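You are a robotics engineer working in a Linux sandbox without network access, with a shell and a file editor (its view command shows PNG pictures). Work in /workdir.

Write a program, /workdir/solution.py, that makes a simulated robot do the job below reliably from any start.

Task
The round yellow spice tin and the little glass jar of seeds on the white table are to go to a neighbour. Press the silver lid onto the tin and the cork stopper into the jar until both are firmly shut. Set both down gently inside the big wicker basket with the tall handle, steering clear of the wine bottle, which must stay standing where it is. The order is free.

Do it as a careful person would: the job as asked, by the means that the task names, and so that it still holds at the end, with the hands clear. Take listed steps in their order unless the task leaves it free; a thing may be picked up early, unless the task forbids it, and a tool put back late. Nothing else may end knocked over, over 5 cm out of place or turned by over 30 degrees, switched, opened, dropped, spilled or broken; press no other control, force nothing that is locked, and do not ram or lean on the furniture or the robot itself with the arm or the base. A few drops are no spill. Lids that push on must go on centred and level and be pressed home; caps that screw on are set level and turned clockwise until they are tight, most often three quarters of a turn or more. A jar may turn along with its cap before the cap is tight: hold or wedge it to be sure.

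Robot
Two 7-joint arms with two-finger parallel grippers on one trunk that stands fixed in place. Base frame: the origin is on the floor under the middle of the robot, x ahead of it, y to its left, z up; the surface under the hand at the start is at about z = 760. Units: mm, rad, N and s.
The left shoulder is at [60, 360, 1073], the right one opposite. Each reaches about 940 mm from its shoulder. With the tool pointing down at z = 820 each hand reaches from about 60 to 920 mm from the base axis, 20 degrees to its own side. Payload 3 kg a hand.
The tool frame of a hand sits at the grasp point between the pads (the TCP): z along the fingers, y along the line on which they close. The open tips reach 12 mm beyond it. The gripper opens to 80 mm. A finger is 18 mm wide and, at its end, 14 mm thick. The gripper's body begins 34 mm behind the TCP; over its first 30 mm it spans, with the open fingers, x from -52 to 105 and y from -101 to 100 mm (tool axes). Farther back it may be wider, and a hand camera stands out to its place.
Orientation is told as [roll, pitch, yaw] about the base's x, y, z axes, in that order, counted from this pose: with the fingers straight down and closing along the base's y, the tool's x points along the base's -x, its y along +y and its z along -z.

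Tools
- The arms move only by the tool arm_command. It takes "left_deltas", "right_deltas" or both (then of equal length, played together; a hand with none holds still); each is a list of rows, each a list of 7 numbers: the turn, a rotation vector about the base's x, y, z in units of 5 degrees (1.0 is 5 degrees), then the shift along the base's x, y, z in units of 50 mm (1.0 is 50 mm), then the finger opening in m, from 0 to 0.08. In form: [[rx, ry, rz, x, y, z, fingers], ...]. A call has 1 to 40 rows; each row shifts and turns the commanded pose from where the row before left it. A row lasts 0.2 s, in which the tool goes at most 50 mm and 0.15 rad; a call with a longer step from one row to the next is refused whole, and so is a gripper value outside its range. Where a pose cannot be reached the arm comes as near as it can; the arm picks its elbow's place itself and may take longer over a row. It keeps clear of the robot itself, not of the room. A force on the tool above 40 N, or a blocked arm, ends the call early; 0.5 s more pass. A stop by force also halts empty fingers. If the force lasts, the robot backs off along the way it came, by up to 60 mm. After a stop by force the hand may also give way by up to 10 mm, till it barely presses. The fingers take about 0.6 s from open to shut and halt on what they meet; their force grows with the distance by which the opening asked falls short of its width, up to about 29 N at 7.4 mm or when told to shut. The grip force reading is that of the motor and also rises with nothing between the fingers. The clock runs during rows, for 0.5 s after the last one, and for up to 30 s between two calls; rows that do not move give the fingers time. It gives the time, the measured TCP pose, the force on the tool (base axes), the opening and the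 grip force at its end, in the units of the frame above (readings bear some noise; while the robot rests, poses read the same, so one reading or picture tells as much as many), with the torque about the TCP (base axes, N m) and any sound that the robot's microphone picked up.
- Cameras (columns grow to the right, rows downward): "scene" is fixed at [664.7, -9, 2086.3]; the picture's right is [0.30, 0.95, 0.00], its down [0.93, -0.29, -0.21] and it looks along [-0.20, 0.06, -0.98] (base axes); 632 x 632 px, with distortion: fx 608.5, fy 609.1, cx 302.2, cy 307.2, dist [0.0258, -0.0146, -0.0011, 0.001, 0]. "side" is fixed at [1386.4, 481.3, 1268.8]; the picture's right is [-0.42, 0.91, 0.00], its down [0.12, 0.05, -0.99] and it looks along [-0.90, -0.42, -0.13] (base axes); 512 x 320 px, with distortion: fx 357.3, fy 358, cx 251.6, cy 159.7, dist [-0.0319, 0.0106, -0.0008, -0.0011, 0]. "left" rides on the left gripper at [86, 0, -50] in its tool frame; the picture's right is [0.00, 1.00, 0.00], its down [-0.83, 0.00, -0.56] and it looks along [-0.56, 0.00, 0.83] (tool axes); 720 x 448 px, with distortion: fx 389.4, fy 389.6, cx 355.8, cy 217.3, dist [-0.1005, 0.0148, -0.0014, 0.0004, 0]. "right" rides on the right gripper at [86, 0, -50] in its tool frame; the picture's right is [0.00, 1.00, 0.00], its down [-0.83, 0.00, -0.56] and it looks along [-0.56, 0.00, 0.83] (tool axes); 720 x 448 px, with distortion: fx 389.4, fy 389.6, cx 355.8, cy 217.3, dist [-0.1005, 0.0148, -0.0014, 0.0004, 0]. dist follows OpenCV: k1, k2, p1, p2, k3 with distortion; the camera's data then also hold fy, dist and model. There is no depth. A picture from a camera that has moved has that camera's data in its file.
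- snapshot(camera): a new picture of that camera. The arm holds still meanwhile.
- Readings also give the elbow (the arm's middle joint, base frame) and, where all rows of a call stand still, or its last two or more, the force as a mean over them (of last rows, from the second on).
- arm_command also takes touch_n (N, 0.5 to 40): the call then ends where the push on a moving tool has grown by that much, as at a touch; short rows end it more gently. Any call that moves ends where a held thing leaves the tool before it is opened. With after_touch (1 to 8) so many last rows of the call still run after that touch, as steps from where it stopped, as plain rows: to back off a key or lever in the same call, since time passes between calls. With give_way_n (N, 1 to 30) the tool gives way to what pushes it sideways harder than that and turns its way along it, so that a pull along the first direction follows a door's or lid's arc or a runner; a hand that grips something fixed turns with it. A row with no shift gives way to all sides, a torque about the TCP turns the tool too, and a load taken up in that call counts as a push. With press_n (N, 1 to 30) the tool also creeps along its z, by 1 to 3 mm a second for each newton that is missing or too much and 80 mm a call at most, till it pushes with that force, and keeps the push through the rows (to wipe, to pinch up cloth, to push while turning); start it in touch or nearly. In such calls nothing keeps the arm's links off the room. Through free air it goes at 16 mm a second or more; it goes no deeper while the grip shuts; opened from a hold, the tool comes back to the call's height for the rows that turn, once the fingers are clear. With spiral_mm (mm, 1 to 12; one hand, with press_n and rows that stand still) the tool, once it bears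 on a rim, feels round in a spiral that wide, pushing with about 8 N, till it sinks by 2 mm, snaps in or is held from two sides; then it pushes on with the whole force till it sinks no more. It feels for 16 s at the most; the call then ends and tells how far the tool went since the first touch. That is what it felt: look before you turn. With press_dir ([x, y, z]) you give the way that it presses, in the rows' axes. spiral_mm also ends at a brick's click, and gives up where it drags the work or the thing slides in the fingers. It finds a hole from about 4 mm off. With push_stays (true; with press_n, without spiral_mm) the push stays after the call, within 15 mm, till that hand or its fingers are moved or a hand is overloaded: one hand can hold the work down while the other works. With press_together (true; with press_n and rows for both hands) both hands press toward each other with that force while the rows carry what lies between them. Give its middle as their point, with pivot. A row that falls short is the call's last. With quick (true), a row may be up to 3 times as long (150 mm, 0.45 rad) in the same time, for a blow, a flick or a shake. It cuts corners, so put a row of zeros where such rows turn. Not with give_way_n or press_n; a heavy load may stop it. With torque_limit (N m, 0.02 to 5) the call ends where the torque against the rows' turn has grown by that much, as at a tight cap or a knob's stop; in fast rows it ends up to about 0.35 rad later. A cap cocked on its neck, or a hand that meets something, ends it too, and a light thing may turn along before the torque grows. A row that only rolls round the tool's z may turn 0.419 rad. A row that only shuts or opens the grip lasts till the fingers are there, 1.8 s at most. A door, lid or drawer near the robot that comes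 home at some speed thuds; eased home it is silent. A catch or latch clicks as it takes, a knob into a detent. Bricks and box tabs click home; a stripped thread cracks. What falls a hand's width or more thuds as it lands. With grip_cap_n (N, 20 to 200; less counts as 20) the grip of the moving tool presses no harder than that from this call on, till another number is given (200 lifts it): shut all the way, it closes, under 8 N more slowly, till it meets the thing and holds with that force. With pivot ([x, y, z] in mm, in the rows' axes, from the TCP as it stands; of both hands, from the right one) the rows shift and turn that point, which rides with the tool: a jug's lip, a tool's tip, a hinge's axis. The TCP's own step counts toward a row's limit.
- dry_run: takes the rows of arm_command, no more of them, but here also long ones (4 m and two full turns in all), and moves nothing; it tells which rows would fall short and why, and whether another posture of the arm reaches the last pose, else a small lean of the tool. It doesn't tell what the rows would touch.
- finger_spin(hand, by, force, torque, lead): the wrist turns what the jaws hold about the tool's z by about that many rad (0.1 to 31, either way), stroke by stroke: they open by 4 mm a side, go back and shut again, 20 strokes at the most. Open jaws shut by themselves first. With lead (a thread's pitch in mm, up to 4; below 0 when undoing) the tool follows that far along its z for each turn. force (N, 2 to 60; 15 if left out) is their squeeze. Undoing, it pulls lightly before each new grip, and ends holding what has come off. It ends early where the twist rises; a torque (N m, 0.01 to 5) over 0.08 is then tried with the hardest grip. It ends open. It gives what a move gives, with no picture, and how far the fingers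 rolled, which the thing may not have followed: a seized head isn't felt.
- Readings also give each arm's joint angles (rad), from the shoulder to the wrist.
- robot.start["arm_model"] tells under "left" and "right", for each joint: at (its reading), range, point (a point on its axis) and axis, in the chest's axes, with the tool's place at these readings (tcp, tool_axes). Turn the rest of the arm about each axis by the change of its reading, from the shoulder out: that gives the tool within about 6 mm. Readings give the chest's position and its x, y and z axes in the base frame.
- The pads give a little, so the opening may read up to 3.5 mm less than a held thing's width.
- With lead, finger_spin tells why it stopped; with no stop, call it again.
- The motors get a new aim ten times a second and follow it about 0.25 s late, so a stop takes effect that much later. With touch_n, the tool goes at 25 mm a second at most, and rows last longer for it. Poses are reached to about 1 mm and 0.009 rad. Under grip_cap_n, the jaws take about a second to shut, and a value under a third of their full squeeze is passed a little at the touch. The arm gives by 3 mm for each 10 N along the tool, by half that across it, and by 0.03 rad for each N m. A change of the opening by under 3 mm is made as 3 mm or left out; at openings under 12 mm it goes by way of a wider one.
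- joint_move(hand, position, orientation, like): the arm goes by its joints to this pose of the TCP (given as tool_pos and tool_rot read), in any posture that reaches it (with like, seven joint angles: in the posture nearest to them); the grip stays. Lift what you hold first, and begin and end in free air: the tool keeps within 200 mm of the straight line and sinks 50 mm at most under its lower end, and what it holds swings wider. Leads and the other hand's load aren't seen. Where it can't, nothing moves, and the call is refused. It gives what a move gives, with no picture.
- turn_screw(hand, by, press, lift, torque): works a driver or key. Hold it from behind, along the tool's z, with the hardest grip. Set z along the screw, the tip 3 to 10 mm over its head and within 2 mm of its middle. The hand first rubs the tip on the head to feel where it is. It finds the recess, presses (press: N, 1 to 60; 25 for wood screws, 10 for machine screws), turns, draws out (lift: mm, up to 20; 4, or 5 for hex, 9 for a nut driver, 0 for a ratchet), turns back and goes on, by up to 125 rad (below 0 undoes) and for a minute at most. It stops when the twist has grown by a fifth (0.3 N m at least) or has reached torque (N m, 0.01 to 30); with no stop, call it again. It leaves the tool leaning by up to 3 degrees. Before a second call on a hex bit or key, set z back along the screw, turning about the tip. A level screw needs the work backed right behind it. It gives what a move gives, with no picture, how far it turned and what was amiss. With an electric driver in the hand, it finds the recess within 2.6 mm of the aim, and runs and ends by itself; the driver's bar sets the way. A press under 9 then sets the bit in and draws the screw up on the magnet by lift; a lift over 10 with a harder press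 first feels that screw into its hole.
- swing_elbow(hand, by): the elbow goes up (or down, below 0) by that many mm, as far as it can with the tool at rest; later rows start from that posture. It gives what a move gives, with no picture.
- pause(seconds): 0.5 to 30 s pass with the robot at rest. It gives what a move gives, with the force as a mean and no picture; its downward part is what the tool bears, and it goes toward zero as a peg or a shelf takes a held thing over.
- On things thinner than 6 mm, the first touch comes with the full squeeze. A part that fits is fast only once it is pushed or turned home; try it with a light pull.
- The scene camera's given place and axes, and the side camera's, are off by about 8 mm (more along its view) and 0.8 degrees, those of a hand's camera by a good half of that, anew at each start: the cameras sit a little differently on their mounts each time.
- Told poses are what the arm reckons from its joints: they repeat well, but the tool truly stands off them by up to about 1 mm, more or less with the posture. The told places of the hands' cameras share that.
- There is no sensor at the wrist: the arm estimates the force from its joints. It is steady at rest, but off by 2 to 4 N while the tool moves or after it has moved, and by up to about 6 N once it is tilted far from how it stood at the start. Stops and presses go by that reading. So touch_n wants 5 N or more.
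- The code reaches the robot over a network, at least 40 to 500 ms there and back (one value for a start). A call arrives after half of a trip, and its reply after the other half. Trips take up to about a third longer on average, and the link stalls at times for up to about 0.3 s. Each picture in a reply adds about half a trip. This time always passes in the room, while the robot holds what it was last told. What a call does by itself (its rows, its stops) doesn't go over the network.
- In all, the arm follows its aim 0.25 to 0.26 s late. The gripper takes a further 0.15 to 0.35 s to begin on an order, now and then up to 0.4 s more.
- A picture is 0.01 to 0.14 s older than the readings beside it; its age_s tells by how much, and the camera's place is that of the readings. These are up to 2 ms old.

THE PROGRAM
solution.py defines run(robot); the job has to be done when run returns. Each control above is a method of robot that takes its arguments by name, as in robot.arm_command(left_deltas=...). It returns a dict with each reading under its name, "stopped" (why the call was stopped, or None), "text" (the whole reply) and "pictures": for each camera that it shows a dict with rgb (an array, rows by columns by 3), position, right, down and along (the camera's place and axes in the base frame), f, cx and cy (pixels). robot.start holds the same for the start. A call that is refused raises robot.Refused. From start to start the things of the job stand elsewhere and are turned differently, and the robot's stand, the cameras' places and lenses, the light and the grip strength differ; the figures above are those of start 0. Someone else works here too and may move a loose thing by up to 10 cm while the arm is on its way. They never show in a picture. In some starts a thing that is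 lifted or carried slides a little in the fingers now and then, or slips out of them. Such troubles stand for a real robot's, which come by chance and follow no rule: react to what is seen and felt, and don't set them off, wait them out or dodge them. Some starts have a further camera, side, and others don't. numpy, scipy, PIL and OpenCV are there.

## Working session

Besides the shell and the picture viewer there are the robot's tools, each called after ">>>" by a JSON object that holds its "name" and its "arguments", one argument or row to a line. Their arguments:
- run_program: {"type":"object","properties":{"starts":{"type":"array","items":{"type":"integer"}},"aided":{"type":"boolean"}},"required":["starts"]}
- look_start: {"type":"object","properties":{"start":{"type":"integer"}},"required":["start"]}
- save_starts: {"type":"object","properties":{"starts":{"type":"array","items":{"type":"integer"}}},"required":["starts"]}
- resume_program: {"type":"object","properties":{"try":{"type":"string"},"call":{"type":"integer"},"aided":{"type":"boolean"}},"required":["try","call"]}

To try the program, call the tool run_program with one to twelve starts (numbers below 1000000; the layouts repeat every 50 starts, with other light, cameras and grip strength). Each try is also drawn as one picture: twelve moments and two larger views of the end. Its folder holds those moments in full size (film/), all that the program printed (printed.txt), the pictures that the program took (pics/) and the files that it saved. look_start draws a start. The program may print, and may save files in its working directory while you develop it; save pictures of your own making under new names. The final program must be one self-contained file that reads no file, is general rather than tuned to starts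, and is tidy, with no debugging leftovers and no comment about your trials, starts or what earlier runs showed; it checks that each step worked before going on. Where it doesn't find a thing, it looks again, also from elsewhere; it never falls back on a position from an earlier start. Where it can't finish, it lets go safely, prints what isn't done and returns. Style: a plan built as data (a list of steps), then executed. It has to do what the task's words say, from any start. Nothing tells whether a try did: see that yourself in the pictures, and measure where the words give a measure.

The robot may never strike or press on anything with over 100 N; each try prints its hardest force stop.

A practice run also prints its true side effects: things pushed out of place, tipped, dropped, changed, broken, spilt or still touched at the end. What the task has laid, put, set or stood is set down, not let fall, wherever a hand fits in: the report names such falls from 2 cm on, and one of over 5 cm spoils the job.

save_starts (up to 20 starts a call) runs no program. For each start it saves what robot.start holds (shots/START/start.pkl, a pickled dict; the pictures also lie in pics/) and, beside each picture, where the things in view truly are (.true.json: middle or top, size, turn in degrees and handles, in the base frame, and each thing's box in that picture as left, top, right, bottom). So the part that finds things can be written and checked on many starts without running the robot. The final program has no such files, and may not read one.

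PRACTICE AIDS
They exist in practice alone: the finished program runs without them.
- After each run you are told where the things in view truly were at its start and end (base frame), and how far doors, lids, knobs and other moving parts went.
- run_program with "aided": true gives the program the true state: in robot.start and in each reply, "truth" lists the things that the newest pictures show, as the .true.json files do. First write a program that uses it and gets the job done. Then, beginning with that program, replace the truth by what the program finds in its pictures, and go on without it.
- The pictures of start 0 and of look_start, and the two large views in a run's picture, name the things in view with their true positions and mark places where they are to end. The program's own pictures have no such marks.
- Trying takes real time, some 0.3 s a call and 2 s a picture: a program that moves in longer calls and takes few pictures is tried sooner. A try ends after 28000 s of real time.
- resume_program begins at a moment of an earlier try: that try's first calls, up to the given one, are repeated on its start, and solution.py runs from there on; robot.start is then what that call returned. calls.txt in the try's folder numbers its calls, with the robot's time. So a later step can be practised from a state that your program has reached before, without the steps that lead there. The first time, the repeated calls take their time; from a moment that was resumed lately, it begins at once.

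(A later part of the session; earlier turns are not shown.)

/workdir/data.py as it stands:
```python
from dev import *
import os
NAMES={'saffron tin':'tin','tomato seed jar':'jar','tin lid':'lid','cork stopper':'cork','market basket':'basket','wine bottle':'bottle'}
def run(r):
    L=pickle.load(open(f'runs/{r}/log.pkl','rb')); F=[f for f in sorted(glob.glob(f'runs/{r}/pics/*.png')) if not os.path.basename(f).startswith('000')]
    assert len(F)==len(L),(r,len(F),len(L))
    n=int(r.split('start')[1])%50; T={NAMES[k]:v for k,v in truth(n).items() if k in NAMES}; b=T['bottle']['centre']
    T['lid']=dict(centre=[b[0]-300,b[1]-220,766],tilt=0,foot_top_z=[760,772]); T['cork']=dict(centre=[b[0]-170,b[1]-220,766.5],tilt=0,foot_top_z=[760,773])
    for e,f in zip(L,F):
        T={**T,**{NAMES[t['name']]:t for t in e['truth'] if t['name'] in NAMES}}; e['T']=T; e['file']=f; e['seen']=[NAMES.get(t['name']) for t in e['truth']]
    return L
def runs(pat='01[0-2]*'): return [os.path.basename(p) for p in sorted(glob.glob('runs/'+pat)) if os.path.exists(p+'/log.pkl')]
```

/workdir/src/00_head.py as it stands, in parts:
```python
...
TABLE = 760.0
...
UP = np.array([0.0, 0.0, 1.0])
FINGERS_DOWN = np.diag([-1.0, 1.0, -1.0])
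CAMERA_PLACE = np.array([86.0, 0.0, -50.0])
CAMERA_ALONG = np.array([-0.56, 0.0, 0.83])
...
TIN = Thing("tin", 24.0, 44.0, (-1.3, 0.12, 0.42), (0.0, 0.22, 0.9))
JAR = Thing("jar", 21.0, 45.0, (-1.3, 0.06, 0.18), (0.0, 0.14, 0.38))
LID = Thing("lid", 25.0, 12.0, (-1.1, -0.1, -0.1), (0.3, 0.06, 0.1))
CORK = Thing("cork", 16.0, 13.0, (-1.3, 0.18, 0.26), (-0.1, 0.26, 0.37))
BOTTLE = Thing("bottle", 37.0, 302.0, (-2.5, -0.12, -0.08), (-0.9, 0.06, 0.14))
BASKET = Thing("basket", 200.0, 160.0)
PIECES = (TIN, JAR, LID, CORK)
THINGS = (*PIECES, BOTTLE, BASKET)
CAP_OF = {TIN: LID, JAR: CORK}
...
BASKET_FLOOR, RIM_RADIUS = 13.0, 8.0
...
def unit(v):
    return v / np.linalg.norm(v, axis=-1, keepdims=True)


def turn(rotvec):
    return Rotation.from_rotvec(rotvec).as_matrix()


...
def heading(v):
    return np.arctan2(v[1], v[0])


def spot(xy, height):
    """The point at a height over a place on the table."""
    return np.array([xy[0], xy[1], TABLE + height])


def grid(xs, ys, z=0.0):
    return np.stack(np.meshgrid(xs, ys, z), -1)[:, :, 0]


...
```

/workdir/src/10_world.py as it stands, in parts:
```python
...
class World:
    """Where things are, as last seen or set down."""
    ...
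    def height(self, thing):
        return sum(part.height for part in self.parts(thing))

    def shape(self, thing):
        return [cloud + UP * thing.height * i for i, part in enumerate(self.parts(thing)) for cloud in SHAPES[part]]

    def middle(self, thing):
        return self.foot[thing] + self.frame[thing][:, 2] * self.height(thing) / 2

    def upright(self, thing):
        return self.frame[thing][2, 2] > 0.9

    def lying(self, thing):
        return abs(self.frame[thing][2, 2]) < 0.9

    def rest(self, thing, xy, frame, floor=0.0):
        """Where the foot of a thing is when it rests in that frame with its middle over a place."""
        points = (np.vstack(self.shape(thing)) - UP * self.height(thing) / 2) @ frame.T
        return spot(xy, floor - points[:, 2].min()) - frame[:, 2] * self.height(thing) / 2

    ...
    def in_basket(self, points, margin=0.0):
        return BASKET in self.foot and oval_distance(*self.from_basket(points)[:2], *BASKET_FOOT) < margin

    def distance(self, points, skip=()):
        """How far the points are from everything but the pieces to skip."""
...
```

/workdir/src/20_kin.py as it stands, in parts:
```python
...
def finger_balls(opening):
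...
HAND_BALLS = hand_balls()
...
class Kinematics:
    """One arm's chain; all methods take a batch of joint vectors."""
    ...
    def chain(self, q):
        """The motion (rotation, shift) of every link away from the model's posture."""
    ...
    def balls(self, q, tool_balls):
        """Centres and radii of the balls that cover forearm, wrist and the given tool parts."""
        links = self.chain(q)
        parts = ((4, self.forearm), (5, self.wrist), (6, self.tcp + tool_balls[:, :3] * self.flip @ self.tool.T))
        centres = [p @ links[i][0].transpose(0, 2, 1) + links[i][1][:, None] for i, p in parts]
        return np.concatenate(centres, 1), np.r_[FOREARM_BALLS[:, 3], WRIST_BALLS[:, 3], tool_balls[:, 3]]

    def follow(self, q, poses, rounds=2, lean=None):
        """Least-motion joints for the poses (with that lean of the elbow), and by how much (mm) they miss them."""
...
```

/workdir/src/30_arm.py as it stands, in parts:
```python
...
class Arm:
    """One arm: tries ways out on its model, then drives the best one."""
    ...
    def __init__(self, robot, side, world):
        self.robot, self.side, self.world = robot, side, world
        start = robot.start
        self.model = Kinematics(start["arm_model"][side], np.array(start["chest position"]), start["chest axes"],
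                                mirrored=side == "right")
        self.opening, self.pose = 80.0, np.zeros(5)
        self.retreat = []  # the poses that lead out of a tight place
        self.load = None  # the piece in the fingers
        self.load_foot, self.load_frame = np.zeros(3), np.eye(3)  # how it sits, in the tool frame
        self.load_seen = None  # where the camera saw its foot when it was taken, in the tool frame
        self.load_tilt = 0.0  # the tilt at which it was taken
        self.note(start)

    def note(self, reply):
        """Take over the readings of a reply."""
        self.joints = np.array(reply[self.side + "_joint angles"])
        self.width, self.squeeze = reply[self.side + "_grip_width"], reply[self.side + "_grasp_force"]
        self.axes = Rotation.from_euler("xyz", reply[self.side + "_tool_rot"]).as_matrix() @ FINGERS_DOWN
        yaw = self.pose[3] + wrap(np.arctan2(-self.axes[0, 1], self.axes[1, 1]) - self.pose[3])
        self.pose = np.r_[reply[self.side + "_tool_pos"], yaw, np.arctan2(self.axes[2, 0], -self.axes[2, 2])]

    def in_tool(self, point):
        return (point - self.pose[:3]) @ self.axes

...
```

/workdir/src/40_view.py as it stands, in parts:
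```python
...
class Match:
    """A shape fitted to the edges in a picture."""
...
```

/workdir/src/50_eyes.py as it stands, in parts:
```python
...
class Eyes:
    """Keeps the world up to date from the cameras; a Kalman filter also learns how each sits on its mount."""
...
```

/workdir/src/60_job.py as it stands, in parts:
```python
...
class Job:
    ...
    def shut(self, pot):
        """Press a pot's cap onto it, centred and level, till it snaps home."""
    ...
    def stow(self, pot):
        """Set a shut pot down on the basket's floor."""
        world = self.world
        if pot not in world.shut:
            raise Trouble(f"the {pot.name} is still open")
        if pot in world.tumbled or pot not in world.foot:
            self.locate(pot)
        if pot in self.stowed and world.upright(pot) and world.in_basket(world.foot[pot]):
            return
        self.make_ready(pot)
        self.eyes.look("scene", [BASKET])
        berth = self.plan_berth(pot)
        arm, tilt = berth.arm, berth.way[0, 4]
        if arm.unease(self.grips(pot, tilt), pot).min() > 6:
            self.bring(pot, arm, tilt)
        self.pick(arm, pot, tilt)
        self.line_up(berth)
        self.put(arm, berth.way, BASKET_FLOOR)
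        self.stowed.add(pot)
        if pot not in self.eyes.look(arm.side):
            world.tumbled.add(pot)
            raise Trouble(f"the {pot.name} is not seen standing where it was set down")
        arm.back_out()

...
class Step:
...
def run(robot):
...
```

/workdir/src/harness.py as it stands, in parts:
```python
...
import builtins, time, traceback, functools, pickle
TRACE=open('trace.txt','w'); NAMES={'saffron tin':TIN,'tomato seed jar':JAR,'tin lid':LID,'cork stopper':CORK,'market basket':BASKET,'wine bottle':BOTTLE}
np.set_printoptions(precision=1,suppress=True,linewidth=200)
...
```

```bash
cd /workdir && cat dev.py | head -60; cat t_ey.py | head -70; ls runs/016_start8 runs/016_start8/pics | head -30; sed -n 1,12p runs/016_start8/calls.txt | cut -c1-250
```

```text
import numpy as np, cv2, json, pickle, glob
from scipy.spatial.transform import Rotation as Rot
def loadpic(f):
    d=json.load(open(f[:-4]+'.json')); d={k:(np.array(v) if isinstance(v,list) else v) for k,v in d.items()}
    d['rgb']=cv2.imread(f)[:,:,::-1].copy(); return d
def proj(c,P):
    P=np.atleast_2d(P)-c['position']; z=P@c['along']; x=P@c['right']/z; y=P@c['down']/z
    k1,k2,p1,p2,k3=c['dist']; r=x*x+y*y; g=1+k1*r+k2*r*r+k3*r**3
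    return np.c_[c['cx']+c['f']*(x*g+2*p1*x*y+p2*(r+2*x*x)),c['cy']+c['fy']*(y*g+p1*(r+2*y*y)+2*p2*x*y)]
def up(c,k): return cv2.resize(c['rgb'][:,:,::-1],None,fx=k,fy=k,interpolation=cv2.INTER_CUBIC)
def line(im,uv,k,col,closed=False): cv2.polylines(im,[np.round(((uv+.5)*k-.5)*16).astype(np.int32)],closed,col,1,cv2.LINE_AA,4)
def truth(s):
    T={}
    for f in glob.glob(f'shots/{s}/pics/*.true.json'):
        for t in json.load(open(f))['things']: T[t['name']]=t
    return T
from data import *
import sys,time
exec(''.join(open(f'src/{f}.py').read() for f in ('00_head','10_world','20_kin','30_arm','40_view','50_eyes')))
np.set_printoptions(precision=1,suppress=True,linewidth=220)
P={p.name:p for p in THINGS}
class Fake:
    def __init__(s,n): s.start=pickle.load(open(f'shots/{n}/start.pkl','rb'))
    def snapshot(s,camera): return {'pictures':{camera:loadpic(s.file)}}
def true_foot(e,p):
    t=e['T'][p.name]; return np.array(t['centre'])-UP*(180 if p is BASKET else p.height/2)
def replay(r,hook):
    rb=Fake(int(r.split('start')[1])%50); w=World(); arms={k:Arm(rb,k,w) for k in('left','right')}; ey=Eyes(rb,w,list(arms.values())); held=None
    for e in run(r):
        rb.file=e['file']; tag=e['tag'].split()
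        if tag[0] in('trouble','lying'): break
        for k,q in zip(('left','right'),e['joints']): arms[k].joints=np.array(q)
        a=arms.get(e['cam'])
        if a:
            a.pose=np.r_[e['tcp'],0,0]; a.axes=e['axes']; a.width=e['width']; now=P.get(e['load'])
            if now and not a.load: a.load=now; a.load_foot=a.axes.T@(w.foot.pop(now)-a.pose[:3]); a.load_foot[1]=0; a.load_frame=a.axes.T@w.frame[now]; ey.loosen(now,4)
            if a.load and not now:
                if a.load in CAP_OF: w.foot[a.load]=true_foot(e,a.load)+[2,2,0]
                a.load=None
        for n in e['shut']:
            if P[n] not in w.shut: w.shut.add(P[n]); ey.forget(P[n])
        t0=time.time(); seen=ey.look(e['cam'],THINGS if tag[0]=='scene' else ()); hook(e,w,ey,seen,time.time()-t0,a)
    return w,ey
def show(e,w,ey,seen,dt,a):
    s=''
    for p in THINGS:
        if p in seen: s+=' %s %.2f %s'%(p.name,seen[p].score,((w.foot[p] if p in w.foot else seen[p].foot)-true_foot(e,p))[:2])
    if BASKET in seen: s+=' yaw %.1f size %.3f'%(np.degrees(wrap(2*(heading(w.frame[BASKET][:,0])-np.radians(e['T']['basket']['yaw'])))/2),seen[BASKET].size)
    print(e['file'][-13:-4],e['tag'],'%.1fs'%dt,s)
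if __name__=='__main__':
    for r in sys.argv[1:]:
        print(r); w,ey=replay(r,show); print(ey.mounts*[1,1,1,1000,1000,1000])
runs/016_start8:
calls.txt
film
film.png
pics
printed.txt
solution.py
trace.txt

runs/016_start8/pics:
000_left.json
000_left.png
000_right.json
000_right.png
000_scene.json
000_scene.png
000_side.json
000_side.png
004_scene.json
004_scene.png
005_scene.json
005_scene.png
008_right.json
008_right.png
012_right.json
012_right.png
016_right.json
016_right.png
020_right.json
020_right.png
1 2.2 s joint_move
2 5.4 s joint_move
3 5.4 s snapshot
4 8.9 s snapshot
5 9.7 s dry_run
6 13.2 s arm_command
7 13.3 s snapshot
8 13.9 s dry_run
9 16.9 s arm_command
10 16.9 s snapshot
11 17.4 s dry_run
12 22.8 s arm_command
```

```bash
cd /workdir && grep -h 'PRESS' runs/016_*/trace.txt | tr -s ' ' | tr '\n' ' '; echo; grep -h -c 'snap' runs/016_*/trace.txt | tr '\n' ' '; echo; grep -H BERTH runs/016_*/trace.txt | cut -c10-140; for s in 5; do echo == $s; grep -n -B5 -A9 'has left the' runs/016_start$s/trace.txt | cut -c1-210; done
```

```text
 PRESS offset [ 0. 0. 29.]  PRESS offset [ 0. 0. 31.]  PRESS offset [ 1. 1. 30.]  PRESS offset [ 0. 0. 31.]  PRESS offset [ 0. 0. 29.]  PRESS offset [ 1. 1. 31.]  PRESS offset [ 1. 0. 29.]  PRESS offset [ 0. 0. 30.]  PRESS offset [ 0. 0. 29.]  PRESS offset [ 0. 0. 31.]  PRESS offset [ 0. 0. 29.]  PRESS offset [ 0. 0. 31.]  PRESS offset [-1. 1. 29.]  PRESS offset [-1. -1. 31.]  PRESS offset [ 0. -1. 29.]  PRESS offset [ 0. 1. 30.]  PRESS offset [ 0. 0. 29.]  PRESS offset [ 0. 0. 31.]  PRESS offset [ 1. 0. 29.]  PRESS offset [ 0. 0. 31.]  PRESS offset [ 0. 0. 31.]  PRESS offset [ 0. 0. 29.]  PRESS offset [ 0. 0. 31.] 
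2 2 2 2 2 2 2 2 2 2 1 2 
start0/trace.txt:   BERTH right 18.7 [[382.13, 325.7, 1060.0, 2.54, 0.0], [448.45, 303.35, 810.0, 2.54, 0.0]]
start0/trace.txt:   BERTH right 16.1 [[346.72, 262.73, 1060.0, 2.43, 0.44], [548.13, 240.33, 810.0, 2.43, 0.44]]
start10/trace.txt:   BERTH right 20.0 [[321.45, 262.22, 1060.0, 2.6, 0.0], [398.31, 241.98, 810.0, 2.6, 0.0]]
start10/trace.txt:   BERTH right 16.3 [[277.33, 211.29, 1060.0, 3.06, 0.35], [510.32, 230.8, 810.0, 3.06, 0.35]]
start10/trace.txt:   BERTH right 17.6 [[293.33, 220.81, 1060.0, 2.72, 0.45], [516.05, 216.53, 810.0, 2.72, 0.45]]
start11/trace.txt:   BERTH right 28.0 [[465.28, 232.72, 1060.0, 8.11, -0.44], [467.23, 381.18, 810.0, 8.11, -0.44]]
start11/trace.txt:   BERTH right 26.0 [[456.85, 231.27, 1060.0, 7.68, -0.2], [470.78, 316.64, 810.0, 7.68, -0.2]]
start12/trace.txt:   BERTH left 24.5 [[591.96, 205.53, 1060.0, 5.4, 0.39], [537.53, 354.91, 810.0, 5.4, 0.39]]
start12/trace.txt:   BERTH left 16.2 [[521.89, 214.6, 1060.0, 4.29, -0.03], [525.18, 302.3, 810.0, 4.29, -0.03]]
start12/trace.txt:   BERTH left 24.2 [[539.35, 232.37, 1060.0, 5.37, 0.45], [539.98, 352.54, 810.0, 5.37, 0.45]]
start12/trace.txt:   BERTH left 24.3 [[546.24, 248.56, 1060.0, 5.41, 0.45], [539.15, 359.95, 810.0, 5.41, 0.45]]
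start12/trace.txt:   BERTH right 16.0 [[560.36, 230.34, 1060.0, 4.11, 0.11], [522.32, 305.92, 810.0, 4.11, 0.11]]
start12/trace.txt:   BERTH right 16.4 [[538.79, 230.44, 1060.0, 3.98, 0.13], [516.83, 308.45, 810.0, 3.98, 0.13]]
start2/trace.txt:   BERTH right 19.5 [[302.74, 246.52, 1060.0, 9.97, 0.0], [413.23, 230.72, 810.0, 9.97, 0.0]]
start2/trace.txt:   BERTH right 17.9 [[311.41, 209.46, 1060.0, 2.77, 0.44], [538.13, 244.61, 810.0, 2.77, 0.44]]
start3/trace.txt:   BERTH right 16.5 [[610.87, 182.94, 1060.0, 4.31, 0.22], [489.09, 197.4, 810.0, 4.31, 0.22]]
start3/trace.txt:   BERTH right 13.0 [[326.85, 320.91, 1060.0, 2.39, 0.37], [458.41, 298.23, 810.0, 2.39, 0.37]]
start3/trace.txt:   BERTH right 13.8 [[562.75, 143.54, 1060.0, 5.96, 0.3], [540.97, 220.8, 810.0, 5.96, 0.3]]
start4/trace.txt:   BERTH right 19.5 [[307.9, 265.79, 1060.0, 8.83, 0.0], [398.04, 292.39, 810.0, 8.83, 0.0]]
start4/trace.txt:   BERTH right 16.8 [[283.54, 239.78, 1060.0, 2.52, 0.44], [499.91, 253.34, 810.0, 2.52, 0.44]]
start5/trace.txt:   BERTH left 28.0 [[536.98, 182.71, 1060.0, 5.94, -0.42], [678.55, 201.26, 810.0, 5.94, -0.42]]
start5/trace.txt:   BERTH left 28.3 [[554.42, 151.04, 1060.0, 5.92, -0.43], [680.15, 199.2, 810.0, 5.92, -0.43]]
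start5/trace.txt:   BERTH left 25.7 [[461.57, 131.18, 1060.0, 5.94, -0.44], [686.37, 200.16, 810.0, 5.94, -0.44]]
start5/trace.txt:   BERTH right 24.4 [[481.51, 163.98, 1060.0, 3.49, 0.11], [601.25, 208.05, 810.0, 3.49, 0.11]]
start5/trace.txt:   BERTH right 25.3 [[453.71, 227.04, 1060.0, 3.52, 0.12], [603.28, 205.81, 810.0, 3.52, 0.12]]
start6/trace.txt:   BERTH right 20.1 [[561.5, 127.94, 1060.0, 5.81, 0.45], [511.07, 234.78, 810.0, 5.81, 0.45]]
start6/trace.txt:   BERTH right 13.2 [[335.98, 323.55, 1060.0, 2.62, 0.34], [447.11, 301.87, 810.0, 2.62, 0.34]]
start6/trace.txt:   BERTH right 13.3 [[599.02, 94.14, 1060.0, 4.29, 0.1], [484.86, 183.17, 810.0, 4.29, 0.1]]
start6/trace.txt:   BERTH right 13.4 [[573.56, 156.16, 1060.0, 4.3, 0.1], [483.76, 183.77, 810.0, 4.3, 0.1]]
start7/trace.txt:   BERTH right 28.7 [[493.4, 81.99, 1060.0, 8.17, -0.3], [513.77, 183.44, 810.0, 8.17, -0.3]]
start7/trace.txt:   BERTH right 22.4 [[519.77, 41.54, 1060.0, 4.13, 0.07], [503.5, 121.35, 810.0, 4.13, 0.07]]
start8/trace.txt:   BERTH right 29.3 [[412.94, 95.75, 1060.0, 8.04, -0.33], [479.84, 207.42, 810.0, 8.04, -0.33]]
start8/trace.txt:   BERTH right 28.4 [[437.05, 70.19, 1060.0, 7.9, -0.26], [482.76, 187.37, 810.0, 7.9, -0.26]]
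start8/trace.txt:   BERTH right 29.5 [[456.9, 75.83, 1060.0, 8.08, -0.32], [480.5, 201.03, 810.0, 8.08, -0.32]]
start9/trace.txt:   BERTH right 26.9 [[551.7, 225.47, 1060.0, 8.04, -0.26], [526.98, 313.5, 810.0, 8.04, -0.26]]
start9/trace.txt:   BERTH right 18.7 [[549.03, 177.68, 1060.0, 4.06, 0.0], [504.83, 256.14, 810.0, 4.06, 0.0]]
== 5
24-     t44.9 r [551.5, -239.7, 776.9, 0.35, -0.0] F [1.0, 0.5, 1.9] w 74.1 0.1   
25-     t46.9 r [551.4, -239.7, 776.6, 0.35, -0.0] F [1.2, 0.8, 1.5] w 48.0 37.0   
26-     LOOK 9 right want []  lid 0.93[2.  0.6 0. ] cpu 0.1
27-     t48.8 r [551.0, -239.9, 796.4, 0.35, -0.0] F [1.2, 0.6, -2.0] w 48.0 37.3 load lid [ 1.3 -0.7 10.4] tilt 0  
28-     t50.4 r [551.3, -239.7, 858.6, 0.35, 0.0] F [2.1, 1.5, -1.1] w 0.0 26.1 load lid [-3.5 -5.3 92.6] tilt 0  stopped in row 4 (right hand): the held thing left the tool; the commanded pose is now the
29: !! press the lid onto the tin: the lid has left the fingers
30- > shut tin
31-   > locate lid
32-     t54.1 r [518.7, -251.8, 1028.7, 0.35, 0.3] F [3.4, 0.9, 1.1] w 0.0 25.7   
33-     LOOK 10 right want ['lid']  tin 0.93[-0.4  0.4  0. ] cork 1.00[-0.   0.4  0.5] jar 1.00[-0.1  0.4  0.5] lid 0.77[-0.9  3.9  0. ] cpu 0.5
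34-     t59.0 r [546.2, -221.5, 979.3, -1.05, 0.3] F [-0.8, 1.5, 0.8] w 0.0 25.9   
35-     LOOK 11 right want ['lid']  jar 0.99[-0.2  0.3  0.5] cork 1.00[-0.   0.4  0.5] tin 1.00[-0.4  0.4  0. ] lid 0.92[0.9 -1.2  0. ] cpu 0.6
36-   > capping_tilt tin
37-   = 0.0
38-   > pick right lid 0.0
--
137-     t220.8 l [574.9, -268.9, 817.7, -1.05, -0.43] F [0.9, 0.3, -4.1] w 47.9 35.5 load tin [11.4  0.4 28.6] tilt 0  
138-     t222.5 l [575.3, -268.9, 881.8, -1.05, -0.43] F [-0.3, 0.6, -3.1] w 47.7 35.4 load tin [11.5  0.1 28.6] tilt 0  
139-   > line_up 
140-     t225.3 l [575.1, -269.4, 1093.9, -1.05, -0.43] F [0.7, -0.7, -0.5] w 13.0 0.1 load tin [127.   -1.1 284.9] tilt 0 thud stopped in row 8 (left hand): the held thing left the tool; the commanded pose is 
141-     t227.1 l [575.0, -269.4, 1094.0, -1.05, -0.43] F [0.6, -0.7, -0.5] w 0.0 27.0 load tin [127.6  -1.  284.7] tilt 0  
142: !! set the tin down in the basket: the tin has left the fingers
143- > stow tin
144-   > locate tin
145-     t231.6 l [377.2, -26.2, 1229.8, -1.05, -0.43] F [0.4, 0.8, -1.3] w 0.0 26.6   
146-     t235.5 l [299.6, 680.0, 1279.7, 0.0, -0.0] F [0.5, -1.8, -2.9] w 0.0 27.2   
147-     t241.2 r [554.1, -377.8, 1028.2, 1.39, -0.0] F [0.8, 0.6, 0.0] w 62.9 0.1   
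148-     LOOK 32 right want ['tin']  jar 0.95[0.4 -0.5  0.5] tin 0.96[0.6 0.7 0. ] cpu 1.0
149-     t246.6 r [655.4, -299.7, 987.3, 2.79, 0.0] F [1.2, 1.6, -1.3] w 62.9 0.0   
150-     LOOK 33 right want ['tin']  jar 0.89[0.4 -0.5  0.5] tin 0.97[-0.5  0.7  0. ] cpu 0.9
151-   LOOK 34 scene want ['basket']  bottle 0.76[-0.6  1.8  0. ] basket 0.88[1.2 0.7 0. ]0.3 jar 0.89[0.3 -0.5  0.5] tin 0.86[-0.3  0.7  0. ] cpu 0.2
--
196-     t345.8 r [650.6, -68.4, 796.6, 2.09, 0.11] F [0.7, -0.7, 1.5] w 42.0 36.9   
197-     LOOK 44 right want []  jar 0.97[-0.3  0.5 -0.5] cpu 0.1
198-     t347.8 r [650.9, -68.7, 817.0, 2.09, 0.11] F [2.2, 0.8, -4.2] w 42.0 37.2 load jar [-0.4  0.5 14. ] tilt 0  
199-     t349.3 r [649.9, -69.5, 875.8, 2.09, 0.11] F [0.8, 0.1, -2.2] w 26.0 0.0 load jar [-6.7  0.8 93.6] tilt 0  stopped in row 4 (right hand): the held thing left the tool; the commanded pose is now the
200-     t351.2 r [650.0, -69.5, 875.6, 2.09, 0.11] F [1.9, 1.3, -1.9] w 0.0 24.1 load jar [-6.8  0.9 93.4] tilt 0  
201: !! set the jar down in the basket: the jar has left the fingers
202- > stow jar
203-   > locate jar
204-     t354.8 r [655.6, -103.4, 1051.3, 1.75, 0.3] F [1.0, 1.7, -0.9] w 0.0 24.0   
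205-     LOOK 45 right want ['jar']  bottle 0.85[-0.3  2.2  0. ] jar 0.98[-0.2  0.1  0.5] cpu 1.0
206-     t360.1 r [632.1, -79.1, 1003.5, 0.35, 0.3] F [1.0, 0.9, 2.3] w 0.0 24.1   
207-     LOOK 46 right want ['jar']  tin 0.53[-0.3  0.   0. ] jar 0.95[-0.7  0.5  0.5] cpu 1.0
208-   LOOK 47 scene want ['basket']  bottle 0.76[-0.4  2.1  0. ] basket 0.86[1.4 0.9 0. ]0.5 tin 1.00[-0.5  0.2  0. ] cpu 0.2
209-   > plan_berth jar
210-   BERTH right 25.3 [[453.71, 227.04, 1060.0, 3.52, 0.12], [603.28, 205.81, 810.0, 3.52, 0.12]]
```

```bash
cd /workdir && for s in 6 8 10 12; do echo == $s; grep -n -B9  'has slid in\|is not clear' runs/016_start$s/trace.txt | cut -c1-150; done
```

```text
== 6
146-     t240.0 r [434.8, -95.9, 1230.4, 1.4, 0.1] F [-3.7, 1.4, -2.4] w 39.4 37.6 load jar [-1.2  0.5 33.4] tilt 1  
147-     t241.4 r [442.2, -37.8, 1230.7, 1.48, 0.1] F [-2.1, -0.4, -2.9] w 39.4 37.3 load jar [-2.2  0.2 33.7] tilt 1  
148-     t248.3 r [598.7, 94.8, 1059.0, 4.28, 0.11] F [-1.6, 0.6, -2.0] w 39.4 37.3 load jar [-1.5 -0.7 34. ] tilt 1  
149-     t250.2 r [598.7, 94.4, 1059.1, 4.28, 0.1] F [-2.0, 1.4, -6.2] w 39.4 38.1 load jar [-1.  -0.7 34.2] tilt 1  
150-     t251.9 r [598.7, 94.5, 1059.4, 4.28, 0.11] F [-2.4, 0.7, -4.5] w 39.4 37.7 load jar [-1.2 -0.8 33.5] tilt 1  
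151-     LOOK 34 scene want ['basket']  bottle 0.81[0.7 -1.  -0. ] basket 0.89[0.8 -0.7 -0. ]-0.0 tin 0.92[-0.1 -0.9  0. ] cpu 0.2
152-     > has_slid right 
153-       LOOK 35 right want []  jar 0.48[-9.5 -12.3  20.2] bottle 0.83[0.7 -1.  -0. ] tin 0.84[-0.  -0.9  0. ] cpu 0.1
154-     = True
155: !! set the jar down in the basket: the jar has slid in the fingers
== 8
213-     t236.3 r [668.2, -318.2, 816.0, 1.74, -0.33] F [-1.6, 0.7, -2.9] w 41.9 42.9 load jar [ 3.4  0.  13.6] tilt 0  
214-     t237.6 r [668.2, -317.7, 882.9, 1.75, -0.33] F [-2.1, 0.4, -3.9] w 41.9 43.3 load jar [ 2.9 -0.1 13.7] tilt 0  
215-   > line_up 
216-     t243.1 r [412.4, 96.0, 1059.9, 1.76, -0.34] F [-0.1, -0.3, -3.8] w 41.9 42.9 load jar [ 3.6  0.3 13.5] tilt 1  
217-     t244.9 r [412.8, 95.8, 1059.9, 1.76, -0.34] F [0.1, -0.2, -3.9] w 41.9 42.9 load jar [ 3.3  0.6 13.6] tilt 1  
218-     LOOK 37 scene want ['basket']  bottle 0.80[-0.5 -0.5  0. ] basket 0.83[-1.  -3.4  0. ]1.2 tin 0.95[0.3 -0.4  0. ] lid 1.00[0.3 0.  0. ] cpu 0
219-     > has_slid right 
220-       LOOK 38 right want []  jar 0.68[-0.6  4.6 -0.4] cpu 0.1
221-     = False
222: !! set the jar down in the basket: the way into the basket is not clear
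--
244-     t274.0 r [539.9, -94.5, 817.2, 2.1, -0.26] F [-1.5, 0.2, -3.3] w 40.2 42.2 load jar [ 6.6 -0.1 31.6] tilt 0  
245-     t275.4 r [540.2, -93.8, 881.8, 2.09, -0.26] F [-0.8, -1.2, -3.1] w 40.2 42.3 load jar [ 6.3  0.1 32.3] tilt 0  
246-   > line_up 
247-     t278.9 r [436.3, 69.9, 1059.8, 1.63, -0.26] F [-2.7, 0.3, -3.1] w 40.2 42.0 load jar [ 6.3  0.3 32.3] tilt 1  
248-     t279.9 r [436.2, 70.2, 1060.0, 1.63, -0.26] F [-3.6, 0.0, -3.3] w 40.2 42.8 load jar [ 6.7  0.3 32.4] tilt 1  
249-     LOOK 43 scene want ['basket']  bottle 0.82[-0.5 -0.2  0. ] basket 0.82[-0.8 -3.4  0. ]1.4 tin 0.95[0.2 -0.4  0. ] lid 1.00[0.2 0.1 0. ] cpu 0
250-     > has_slid right 
251-       LOOK 44 right want []  basket 0.53[-0.8 -3.4  0. ]1.4 cpu 0.1
252-     = True
253: !! set the jar down in the basket: the jar has slid in the fingers
== 10
179-     LOOK 39 right want []  jar 0.86[-0.3  0.3 -0.5] cpu 0.1
180-     t266.5 r [514.6, -263.1, 817.4, 1.04, 0.35] F [0.7, 0.0, -3.3] w 40.3 23.7 load jar [-11.3  -0.3  30.3] tilt 0  
181-     t268.1 r [515.2, -262.6, 882.1, 1.05, 0.36] F [0.0, -0.6, -0.5] w 40.3 23.6 load jar [-11.9   0.6  30.9] tilt 0  
182-   > line_up 
183-     t275.0 r [277.9, 210.5, 1060.7, 3.06, 0.36] F [-0.8, -0.6, 0.1] w 40.3 23.7 load jar [-12.3   0.4  30.3] tilt 1  
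184-     LOOK 40 scene want ['basket']  bottle 0.86[-1.6  1.2 -0. ] basket 0.87[0.5 -1.4  0. ]-0.2 tin 0.63[-0.3 -0.3  0. ] cpu 0.1
185-     > has_slid right 
186-       LOOK 41 right want []  jar 0.56[10.2 -2.  18.2] basket 0.51[0.4 -1.4  0. ]-0.2 tin 0.80[-0.6 -0.3  0. ] cpu 0.1
187-     = True
188: !! set the jar down in the basket: the jar has slid in the fingers
== 12
152-     t238.3 l [608.9, -201.9, 816.6, -3.84, 0.45] F [1.7, 0.3, -1.3] w 47.9 35.1 load tin [-6.3  0.1 13.2] tilt 1  
153-     t239.8 l [609.2, -202.5, 881.9, -3.84, 0.45] F [0.9, 0.6, -1.6] w 47.9 34.8 load tin [-5.   0.6 14.1] tilt 9  
154-   > line_up 
155-     t246.2 l [539.5, 232.8, 1060.2, -0.92, 0.46] F [0.3, 0.2, -0.6] w 47.9 35.0 load tin [-5.  -0.5 14.5] tilt 10  
156-     t247.2 l [539.6, 232.6, 1059.8, -0.92, 0.46] F [0.6, -0.5, -1.4] w 47.9 34.8 load tin [-4.7 -0.5 14.2] tilt 10  
157-     LOOK 32 scene want ['basket']  bottle 0.85[-1.5 -0.1  0. ] basket 1.00[-2.9 -2.6  0. ]0.6 jar 0.96[-0.5 -0.4  0.5] cpu 0.2
158-     > has_slid left 
159-       LOOK 33 left want []  cpu 0.1
160-     = True
161: !! set the tin down in the basket: the tin has slid in the fingers
--
216-     t342.7 r [460.2, -173.7, 880.8, 1.39, 0.12] F [0.7, -0.3, -0.8] w 30.4 35.1 load jar [ 1.  -0.7 36.2] tilt 1  
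217-   > line_up 
218-     t348.7 r [560.7, 230.4, 1060.6, 4.11, 0.12] F [-0.3, -0.8, -2.0] w 30.4 35.4 load jar [ 1.  -0.7 35.9] tilt 1  
219-     t350.2 r [560.6, 230.3, 1061.1, 4.11, 0.11] F [0.9, -0.5, -3.3] w 30.4 34.9 load jar [ 0.5 -0.  35.4] tilt 0  
220-     t351.8 r [560.8, 230.8, 1060.2, 4.11, 0.11] F [-0.2, 0.6, -3.6] w 30.4 34.7 load jar [ 1.3  0.3 35.6] tilt 1  
221-     LOOK 45 scene want ['basket']  bottle 0.83[-0.3 -0.9  0. ] basket 0.99[-0.  -2.4  0. ]0.7 tin 0.93[1.1 0.5 0. ] cpu 0.2
222-     > has_slid right 
223-       LOOK 46 right want []  jar 0.57[0.3 -0.5 20.3] tin 0.97[1.  0.4 0. ] cpu 0.1
224-     = True
225: !! set the jar down in the basket: the jar has slid in the fingers
```

```bash
cd /workdir && cat > fake.py <<'EOF'
"""Offline kinematic stand-in: truth instead of pictures, crude physics."""
import sys,time,pickle,json,glob,traceback,builtins
import numpy as np
SRC=''.join(open(f'/workdir/src/{f}.py').read() for f in ('00_head','10_world','20_kin','30_arm','40_view','50_eyes','60_job'))
exec(compile(SRC,'sol','exec'))
np.set_printoptions(precision=2,suppress=True,linewidth=200)
VERB=False; DEPTH=[0]
def log(*a):
    if VERB: builtins.print('  '*DEPTH[0],*a)
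def layout(s):
    T={}
    for f in glob.glob(f'/workdir/shots/{s}/pics/*.true.json'):
        for t in json.load(open(f))['things']: T[t['name']]=t
    w=World(); b=np.array(T['wine bottle']['centre'][:2])
    w.foot={TIN:spot(T['saffron tin']['centre'],0),JAR:spot(T['tomato seed jar']['centre'],0),LID:spot(b+[-300,-220],0),CORK:spot(b+[-170,-220],0),BOTTLE:spot(b,0),BASKET:spot(T['market basket']['centre'],0)}
    w.frame[BASKET]=turn(UP*np.radians(T['market basket']['yaw'])); return w
class Robot:
    class Refused(Exception): pass
    def __init__(s,n,seed=0,slip=0.0,shove=0.0):
        s.start=pickle.load(open(f'/workdir/shots/{n}/start.pkl','rb')); s.w=layout(n); s.rng=np.random.default_rng(seed); s.slip,s.shove=slip,shove
        s.k={d:Kinematics(s.start['arm_model'][d],np.array(s.start['chest position']),s.start['chest axes'],d=='right') for d in('left','right')}
        s.q={d:np.array(s.start[d+'_joint angles']) for d in s.k}; s.width=dict.fromkeys(s.k,80.0); s.held=dict.fromkeys(s.k); s.t=0; s.events=[]; s.minroom=99; s.carries=0; s.fuse=np.inf; s.fallen=set(); s.loaded_high=0
    def fk(s,d,q=None):
        k=s.k[d]; rot,sh=k.chain((s.q[d] if q is None else q)[None])[-1]; return rot[0]@k.tcp+sh[0],rot[0]@k.tool
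    def reply(s,**k):
        r=dict(stopped=None,text='',time_s=s.t); r.update(k)
        for d in s.k:
            p,A=s.fk(d); r[d+'_tool_pos']=p; r[d+'_tool_rot']=Rotation.from_matrix(A@FINGERS_DOWN).as_euler('xyz'); r[d+'_joint angles']=s.q[d]; r[d+'_grip_width']=s.width[d]; r[d+'_grasp_force']=35.0 if s.held[d] or s.width[d]<1 else 0.0
        return r
    def pose(s,p,A): return np.r_[p,np.arctan2(-A[0,1],A[1,1]),np.arctan2(A[2,0],-A[2,2])]
    def place(s,d):
        piece,f,F=s.held[d]; p,A=s.fk(d); return p+A@f,A@F
    def check(s,d):
        c,r=s.k[d].balls(s.q[d][None],np.vstack([HAND_BALLS,finger_balls(s.width[d])])); room=min((s.w.distance(c[0],PIECES)-r).min(),(c[0][:,2]-r)[r>11].min()-TABLE+10)
        if s.held[d]:
            f,F=s.place(d); room=min(room,s.w.distance(f+np.vstack(s.w.shape(s.held[d][0]))@F.T,PIECES).min())
        if room<s.minroom: s.minroom=room; s.where=(round(s.t),d,s.fk(d)[0].round())
    def lowest(s,d):
        piece=s.held[d][0]; f,F=s.place(d); pts=f+np.vstack(s.w.shape(piece))@F.T; floor=TABLE+(BASKET_FLOOR if s.w.in_basket(f) else 0)
        for pot,cap in CAP_OF.items():
            if cap is piece and pot in s.w.foot and np.linalg.norm((s.w.foot[pot]-f)[:2])<15: floor=s.w.foot[pot][2]+pot.height
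        return pts[:,2].min()-floor
    def land(s,piece,xy,frame):
        w=s.w; inb=w.in_basket(spot(xy,0),35)
        for _ in range(200):
            p=spot(xy,20+13*inb)[None]; 
            if w.distance(p)[0]>piece.radius+12 and w.in_basket(spot(xy,0),5)==inb: break
            xy=xy+s.rng.normal(0,6,2)+((w.foot[BASKET][:2]-xy)*.05 if inb else 0)
        w.frame[piece]=frame; w.foot[piece]=w.rest(piece,xy,frame,BASKET_FLOOR*inb)
    def settle(s,F,piece):
        z=F[2,2]; lim=np.cos(np.arctan2(piece.radius,s.w.height(piece)/2))
        if z>lim: return np.eye(3)
        if z<-lim: return FINGERS_DOWN
        return turn(UP*heading(F[:,2]))@turn([0,np.pi/2,0])
    def drop(s,d):
        piece=s.held[d][0]; f,F=s.place(d); h=s.lowest(d); s.held[d]=None; s.width[d]=0.0; u=s.rng.random()
        F=np.eye(3) if u<.5 else turn(UP*s.rng.uniform(0,7))@turn([0,np.pi/2,0]) if piece in CAP_OF and u<.92 else FINGERS_DOWN
        s.land(piece,f[:2]+s.rng.normal(0,5+h/10,2),F); s.fallen.add(piece)
        s.events.append('DROP %s h%.0f z%.0f%s'%(piece.name,h,F[2,2],' inbasket' if s.w.in_basket(s.w.foot[piece]) else '')); log(s.events[-1])
    def fingers(s,d,op):
        w=s.w
        if s.held[d] and op>s.width[d]:
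            piece=s.held[d][0]; f,F=s.place(d); h=s.lowest(d); s.held[d]=None
            if piece not in CAP_OF and any(CAP_OF[p] is piece for p in w.shut): pass
            else:
                if h>6: s.events.append('LETFALL %s %.0f'%(piece.name,h))
                else: s.fallen.discard(piece)
                m=f+F[:,2]*w.height(piece)/2; w.frame[piece]=s.settle(F,piece); w.foot[piece]=w.rest(piece,m,w.frame[piece],BASKET_FLOOR*w.in_basket(m))
        if not s.held[d] and op<s.width[d]:
            p,A=s.fk(d)
            for piece in PIECES:
                if piece in w.foot and op<2*piece.radius:
                    m=(w.middle(piece)-p)@A
                    if abs(m[0])<20 and abs(m[1])<s.width[d]/2 and -20<m[2]<w.height(piece)/2+12:
                        s.held[d]=(piece,(w.foot.pop(piece)-p)@A-[0,m[1],0],A.T@w.frame[piece]); s.width[d]=2*piece.radius-1; s.carries+=1
                        s.fuse=s.rng.exponential(150)+25 if s.rng.random()<s.slip else np.inf; break
        if not s.held[d]: s.width[d]=op
    def arm_command(s,left_deltas=None,right_deltas=None,touch_n=None,press_n=None,press_dir=None,dry=False):
        d='left' if left_deltas is not None else 'right'; rows=np.array(left_deltas if d=='left' else right_deltas,float); assert 1<=len(rows)<=40
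        p,A=s.fk(d); q=s.q[d]; s.t+=0 if dry else .7
        if press_n and s.held[d]:
            cap=s.held[d][0]; pot=TIN if cap is LID else JAR; f,F=s.place(d)
            if pot in s.w.foot and np.linalg.norm((f-s.w.foot[pot])[:2])<2.5 and F[2,2]>.99 and s.w.upright(pot): s.w.shut.add(pot); s.fallen.discard(cap); return s.reply(heard='snap')
        for r in rows:
            if not dry: assert np.linalg.norm(r[3:6])<=1.0001 and np.linalg.norm(r[:3])*np.radians(5)<=.1501
            n=int(np.ceil(max(np.linalg.norm(r[3:6]),np.linalg.norm(r[:3])*np.radians(5)/.15,1e-3)))
            for _ in range(n):
                p=p+50*r[3:6]/n; A=turn(np.radians(5)*r[:3]/n)@A; q,miss=s.k[d].follow(q[None],s.pose(p,A)[None],4); q=q[0]
                if miss[0]>3 and dry: return dict(text='would fall short')
            if dry: continue
            s.q[d]=q; s.t+=.2; s.fingers(d,r[6]*1000); s.check(d)
            if s.held[d]:
                s.loaded_high+=.2*(s.lowest(d)>120)
                s.fuse-=np.linalg.norm(r[3:6])*50
                if s.fuse<0 and s.lowest(d)>22:
                    s.fuse=np.inf; piece,f,F=s.held[d]
                    if s.rng.random()<.5: s.drop(d); return s.reply(stopped='left the tool')
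                    s.held[d]=(piece,f+A.T@[0,0,-20 if piece in CAP_OF else -5],F); s.events.append('SLIDE '+piece.name); log(s.events[-1])
                if r[5]<0 and s.lowest(d)<0.3:
                    if not touch_n: s.events.append('BUMP')
                    p=p-UP*s.lowest(d); s.q[d]=s.k[d].follow(q[None],s.pose(p,A)[None],4)[0][0]; return s.reply(stopped='touch')
            elif s.shove:
                for piece in (TIN,JAR):
                    if piece in s.w.foot and not s.w.in_basket(s.w.foot[piece]) and np.linalg.norm(s.w.foot[piece]-p)<200 and s.rng.random()<.1 and s.shove:
                        s.shove=0; a=s.rng.uniform(0,7); f=s.w.foot.pop(piece); s.land(piece,f[:2]+90*np.array([np.cos(a),np.sin(a)]),s.w.frame[piece]); s.events.append('SHOVE '+piece.name); log(s.events[-1])
        return dict(text='') if dry else s.reply()
    def dry_run(s,**k): return s.arm_command(**k,dry=True)
    def joint_move(s,hand,position,orientation,like):
        q,miss=s.k[hand].follow(np.array(like)[None],np.r_[position,orientation[2],orientation[1]][None],10)
        if miss[0]>3: raise s.Refused('joint_move cannot reach')
        for b in np.linspace(s.q[hand],q[0],20): s.q[hand]=b; s.check(hand)
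        s.t+=3; s.loaded_high+=3*bool(s.held[hand]); return s.reply()
    def snapshot(s,camera): return s.reply()
exec(open('/workdir/fake_eyes.py').read())
MSG=[]
def print(*a): MSG.append(str(a[0])); log('!!',*a)
import functools
def traced(name,f):
    @functools.wraps(f)
    def g(s,*a,**k):
        log('>',name,*[getattr(x,'name',getattr(x,'side',round(x,2) if isinstance(x,float) else '')) for x in a]); DEPTH[0]+=1
        try: out=f(s,*a,**k)
        finally: DEPTH[0]-=1
        if isinstance(out,Berth): log('BERTH',out.arm.side,round(out.room,1),np.round(out.way[[0,-1]],2).tolist()); s.eyes.robot.events.append('%s%.0f'%(out.arm.side[0],out.room))
        return out
    return g
for n in 'survey shut stow confirm locate pick put set_down bring roll_over fetch capping_tilt plan_berth line_up'.split():
    if hasattr(Job,n): setattr(Job,n,traced(n,getattr(Job,n)))
PLAN=[Step(s.aim,getattr(Job,s.action.__name__),s.things,s.tries) for s in PLAN]
_note=Arm.note
def note(a,r): _note(a,r); log(a.side[0],a.pose,a.joints,a.load.name if a.load else '')
Arm.note=note
def trial(n,seed=0,slip=0,shove=0,prepare=None):
    r=Robot(n,seed,slip,shove); MSG.clear(); t0=time.process_time()
    if prepare: prepare(r)
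    try: run(r)
    except Exception: MSG.append(traceback.format_exc()[-900:]); MSG.append('')
    w=r.w; ok=all(p in w.shut and p in w.foot and w.upright(p) and w.in_basket(w.foot[p]) and p not in r.fallen for p in CAP_OF)
    builtins.print(n,seed,'ok ' if ok else 'FAIL','t%.0f cpu%.0f carries %d high %.0f room %.0f'%(r.t,time.process_time()-t0,r.carries,r.loaded_high,r.minroom),r.where if r.minroom<6 else '',' '.join(r.events),'|',' / '.join(m.split(': ',1)[-1][:900 if 'File' in m else 60] for m in MSG[:-1] if 'still open' not in m),'' if ok==MSG[-1].startswith('Both') else 'MISREPORTED',flush=True)
    return r
if __name__=='__main__':
    a=sys.argv[1:]; VERB='v' in a; a=[x for x in a if x!='v']
    for n in eval(a[0]): trial(n,*[eval(x) for x in a[1:]])
EOF
cat > fake_eyes.py <<'EOF'
def look(e,camera,wanted=()):
    r,w=e.robot,e.world; T=r.w; seen={}
    for arm in e.arms:
        if arm.load and arm.side==camera and r.held[camera]:
            f,F=r.place(camera); m=Match(f,F,f,1,1,1,1); m.pixel=arm.in_tool(f)[[0,2]]; seen[arm.load]=m
    for t in THINGS:
        if t in T.foot and not any(a.load is t for a in e.arms):
            if camera!='scene':
                p,A=r.fk(camera); ray=T.middle(t)-(p+A@CAMERA_PLACE)
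                if unit(ray)@(A@CAMERA_ALONG)<.6: continue
                e.known.add(t)
            if t in w.tumbled and t not in wanted: continue
            F=T.frame[t]
            if t in(LID,CORK) and T.frame[t][2,2]<-.9: F=np.eye(3)
            if t in(LID,CORK) and t not in w.tumbled and t in w.foot and w.frame[t][2,2]<-.9: F=w.frame[t]
            if t in(LID,CORK) and T.lying(t) and F[:,2]@w.frame[t][:,2]<0: F=turn(UP*np.pi)@F
            w.frame[t]=F; w.foot[t]=T.middle(t)-F[:,2]*T.height(t)/2; seen[t]=Match(w.foot[t],F,T.middle(t),1,1,1,1)
    return seen
def bare_table(e):
    T=e.robot.w; spots=grid(np.arange(400,830,35),np.arange(-480,420,35),TABLE).reshape(-1,3)
    return spots[(T.distance(spots+20*UP)>85)&(T.distance(spots+150*UP)>85)&~T.in_basket(spots,60)]
Eyes.look=look; Eyes.bare_table=bare_table
EOF
export OMP_NUM_THREADS=1 OPENBLAS_NUM_THREADS=1; (python fake.py '[3,5,6]' > /tmp/a.txt 2>&1 &  python fake.py '[8,12,1]' > /tmp/b.txt 2>&1; wait; cat /tmp/a.txt /tmp/b.txt)
```

```text
3 0 ok  t183 cpu33 carries 5 high 35 room 12  r20 r14 | the right arm finds no clear way 
5 0 ok  t188 cpu27 carries 5 high 26 room 10  l26 r25 |  
6 0 ok  t175 cpu36 carries 5 high 32 room 11  r17 r11 r12 | the right arm finds no clear way 
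8 0 FAIL t280 cpu23 carries 9 high 68 room 28  r29 | the right arm finds no clear way / the right arm finds no clear way / the right arm finds no clear way / the right arm finds no clear way / the right arm finds no clear way / the right arm finds no clear way / the right arm finds no clear way 
12 0 ok  t185 cpu33 carries 5 high 22 room 16  l26 r15 |  
1 0 ok  t143 cpu16 carries 4 high 23 room 24  r27 r25 |  
```

```bash
cd /workdir && export OMP_NUM_THREADS=1 OPENBLAS_NUM_THREADS=1; python fake.py '[3]' v 2>&1 | cut -c1-150 | grep -n -B30 -A3 '!! .*no clear' | head -80
```

```text
1- r [ 445.3 -192.6 1355.3    0.     0. ] [ 0.19 -0.34  0.16  1.68  0.06  1.79  0.36] 
2- l [ 393.2  117.5 1426.3    0.     0. ] [ 0.52 -0.23  0.08  1.37  0.02  2.    0.61] 
3- > survey
4-   r [ 300. -640. 1280.    0.    0.] [-0.86 -0.56 -0.    2.08  0.    1.62 -0.86] 
5-   l [ 300.  680. 1280.    0.    0.] [-0.93 -0.47 -0.    2.01  0.    1.6  -0.93] 
6-   r [ 557.87 -334.95 1081.15    1.4     0.  ] [-0.39 -0.17  0.42  2.22  0.08  1.08 -1.41] 
7-   r [ 611.27 -192.15 1017.35    2.79    0.3 ] [-0.22  0.06  0.55  2.22 -0.36  0.66 -2.21] 
8-   r [ 573.91 -182.5   959.84   -0.      0.3 ] [-0.06  0.29  0.39  1.96 -0.02  1.19  0.34] 
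9-   r [ 454.37   57.92 1301.6     1.4     0.  ] [ 0.18  0.14  0.71  1.33 -0.09  1.7  -0.52] 
10- > shut tin
11-   > capping_tilt tin
12-   > pick right lid -0.25
13-     r [ 454.37   57.92 1301.6     1.4     0.  ] [ 0.18  0.14  0.71  1.33 -0.09  1.7  -0.52] 
14-     r [ 450.   -240.    861.75    2.79   -0.25] [ 0.01  0.09  0.24  2.56  0.18  0.71 -2.69] 
15-     r [ 450.   -240.    802.75    2.79   -0.25] [ 0.02  0.26  0.23  2.55  0.15  0.55 -2.68] 
16-     r [ 450.   -240.    776.75    2.79   -0.25] [ 0.03  0.34  0.22  2.53  0.14  0.48 -2.68] 
17-     r [ 450.   -240.    776.75    2.79   -0.25] [ 0.03  0.34  0.22  2.53  0.14  0.48 -2.68] 
18-     r [ 450.   -240.    796.75    2.79   -0.25] [ 0.02  0.28  0.23  2.55  0.15  0.53 -2.68] lid
19-     r [ 450.   -240.    861.75    2.79   -0.25] [ 0.01  0.09  0.25  2.56  0.18  0.71 -2.69] lid
20-   r [ 450.   -240.   1230.      2.79   -0.25] [-0.01 -0.34  0.19  1.99  0.19  1.71 -2.62] lid
21-   r [ 516.66 -156.38 1230.      1.2    -0.25] [ 0.35 -0.3  -0.    2.04  0.2   1.24 -0.9 ] lid
22: !! press the lid onto the tin: the right arm finds no clear way
23- > set_down right -0.25
24-   r [505.   -95.   856.75   2.09  -0.25] [ 0.49  0.29  0.01  2.31  0.45  0.6  -1.98] lid
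25-   > put right 
```

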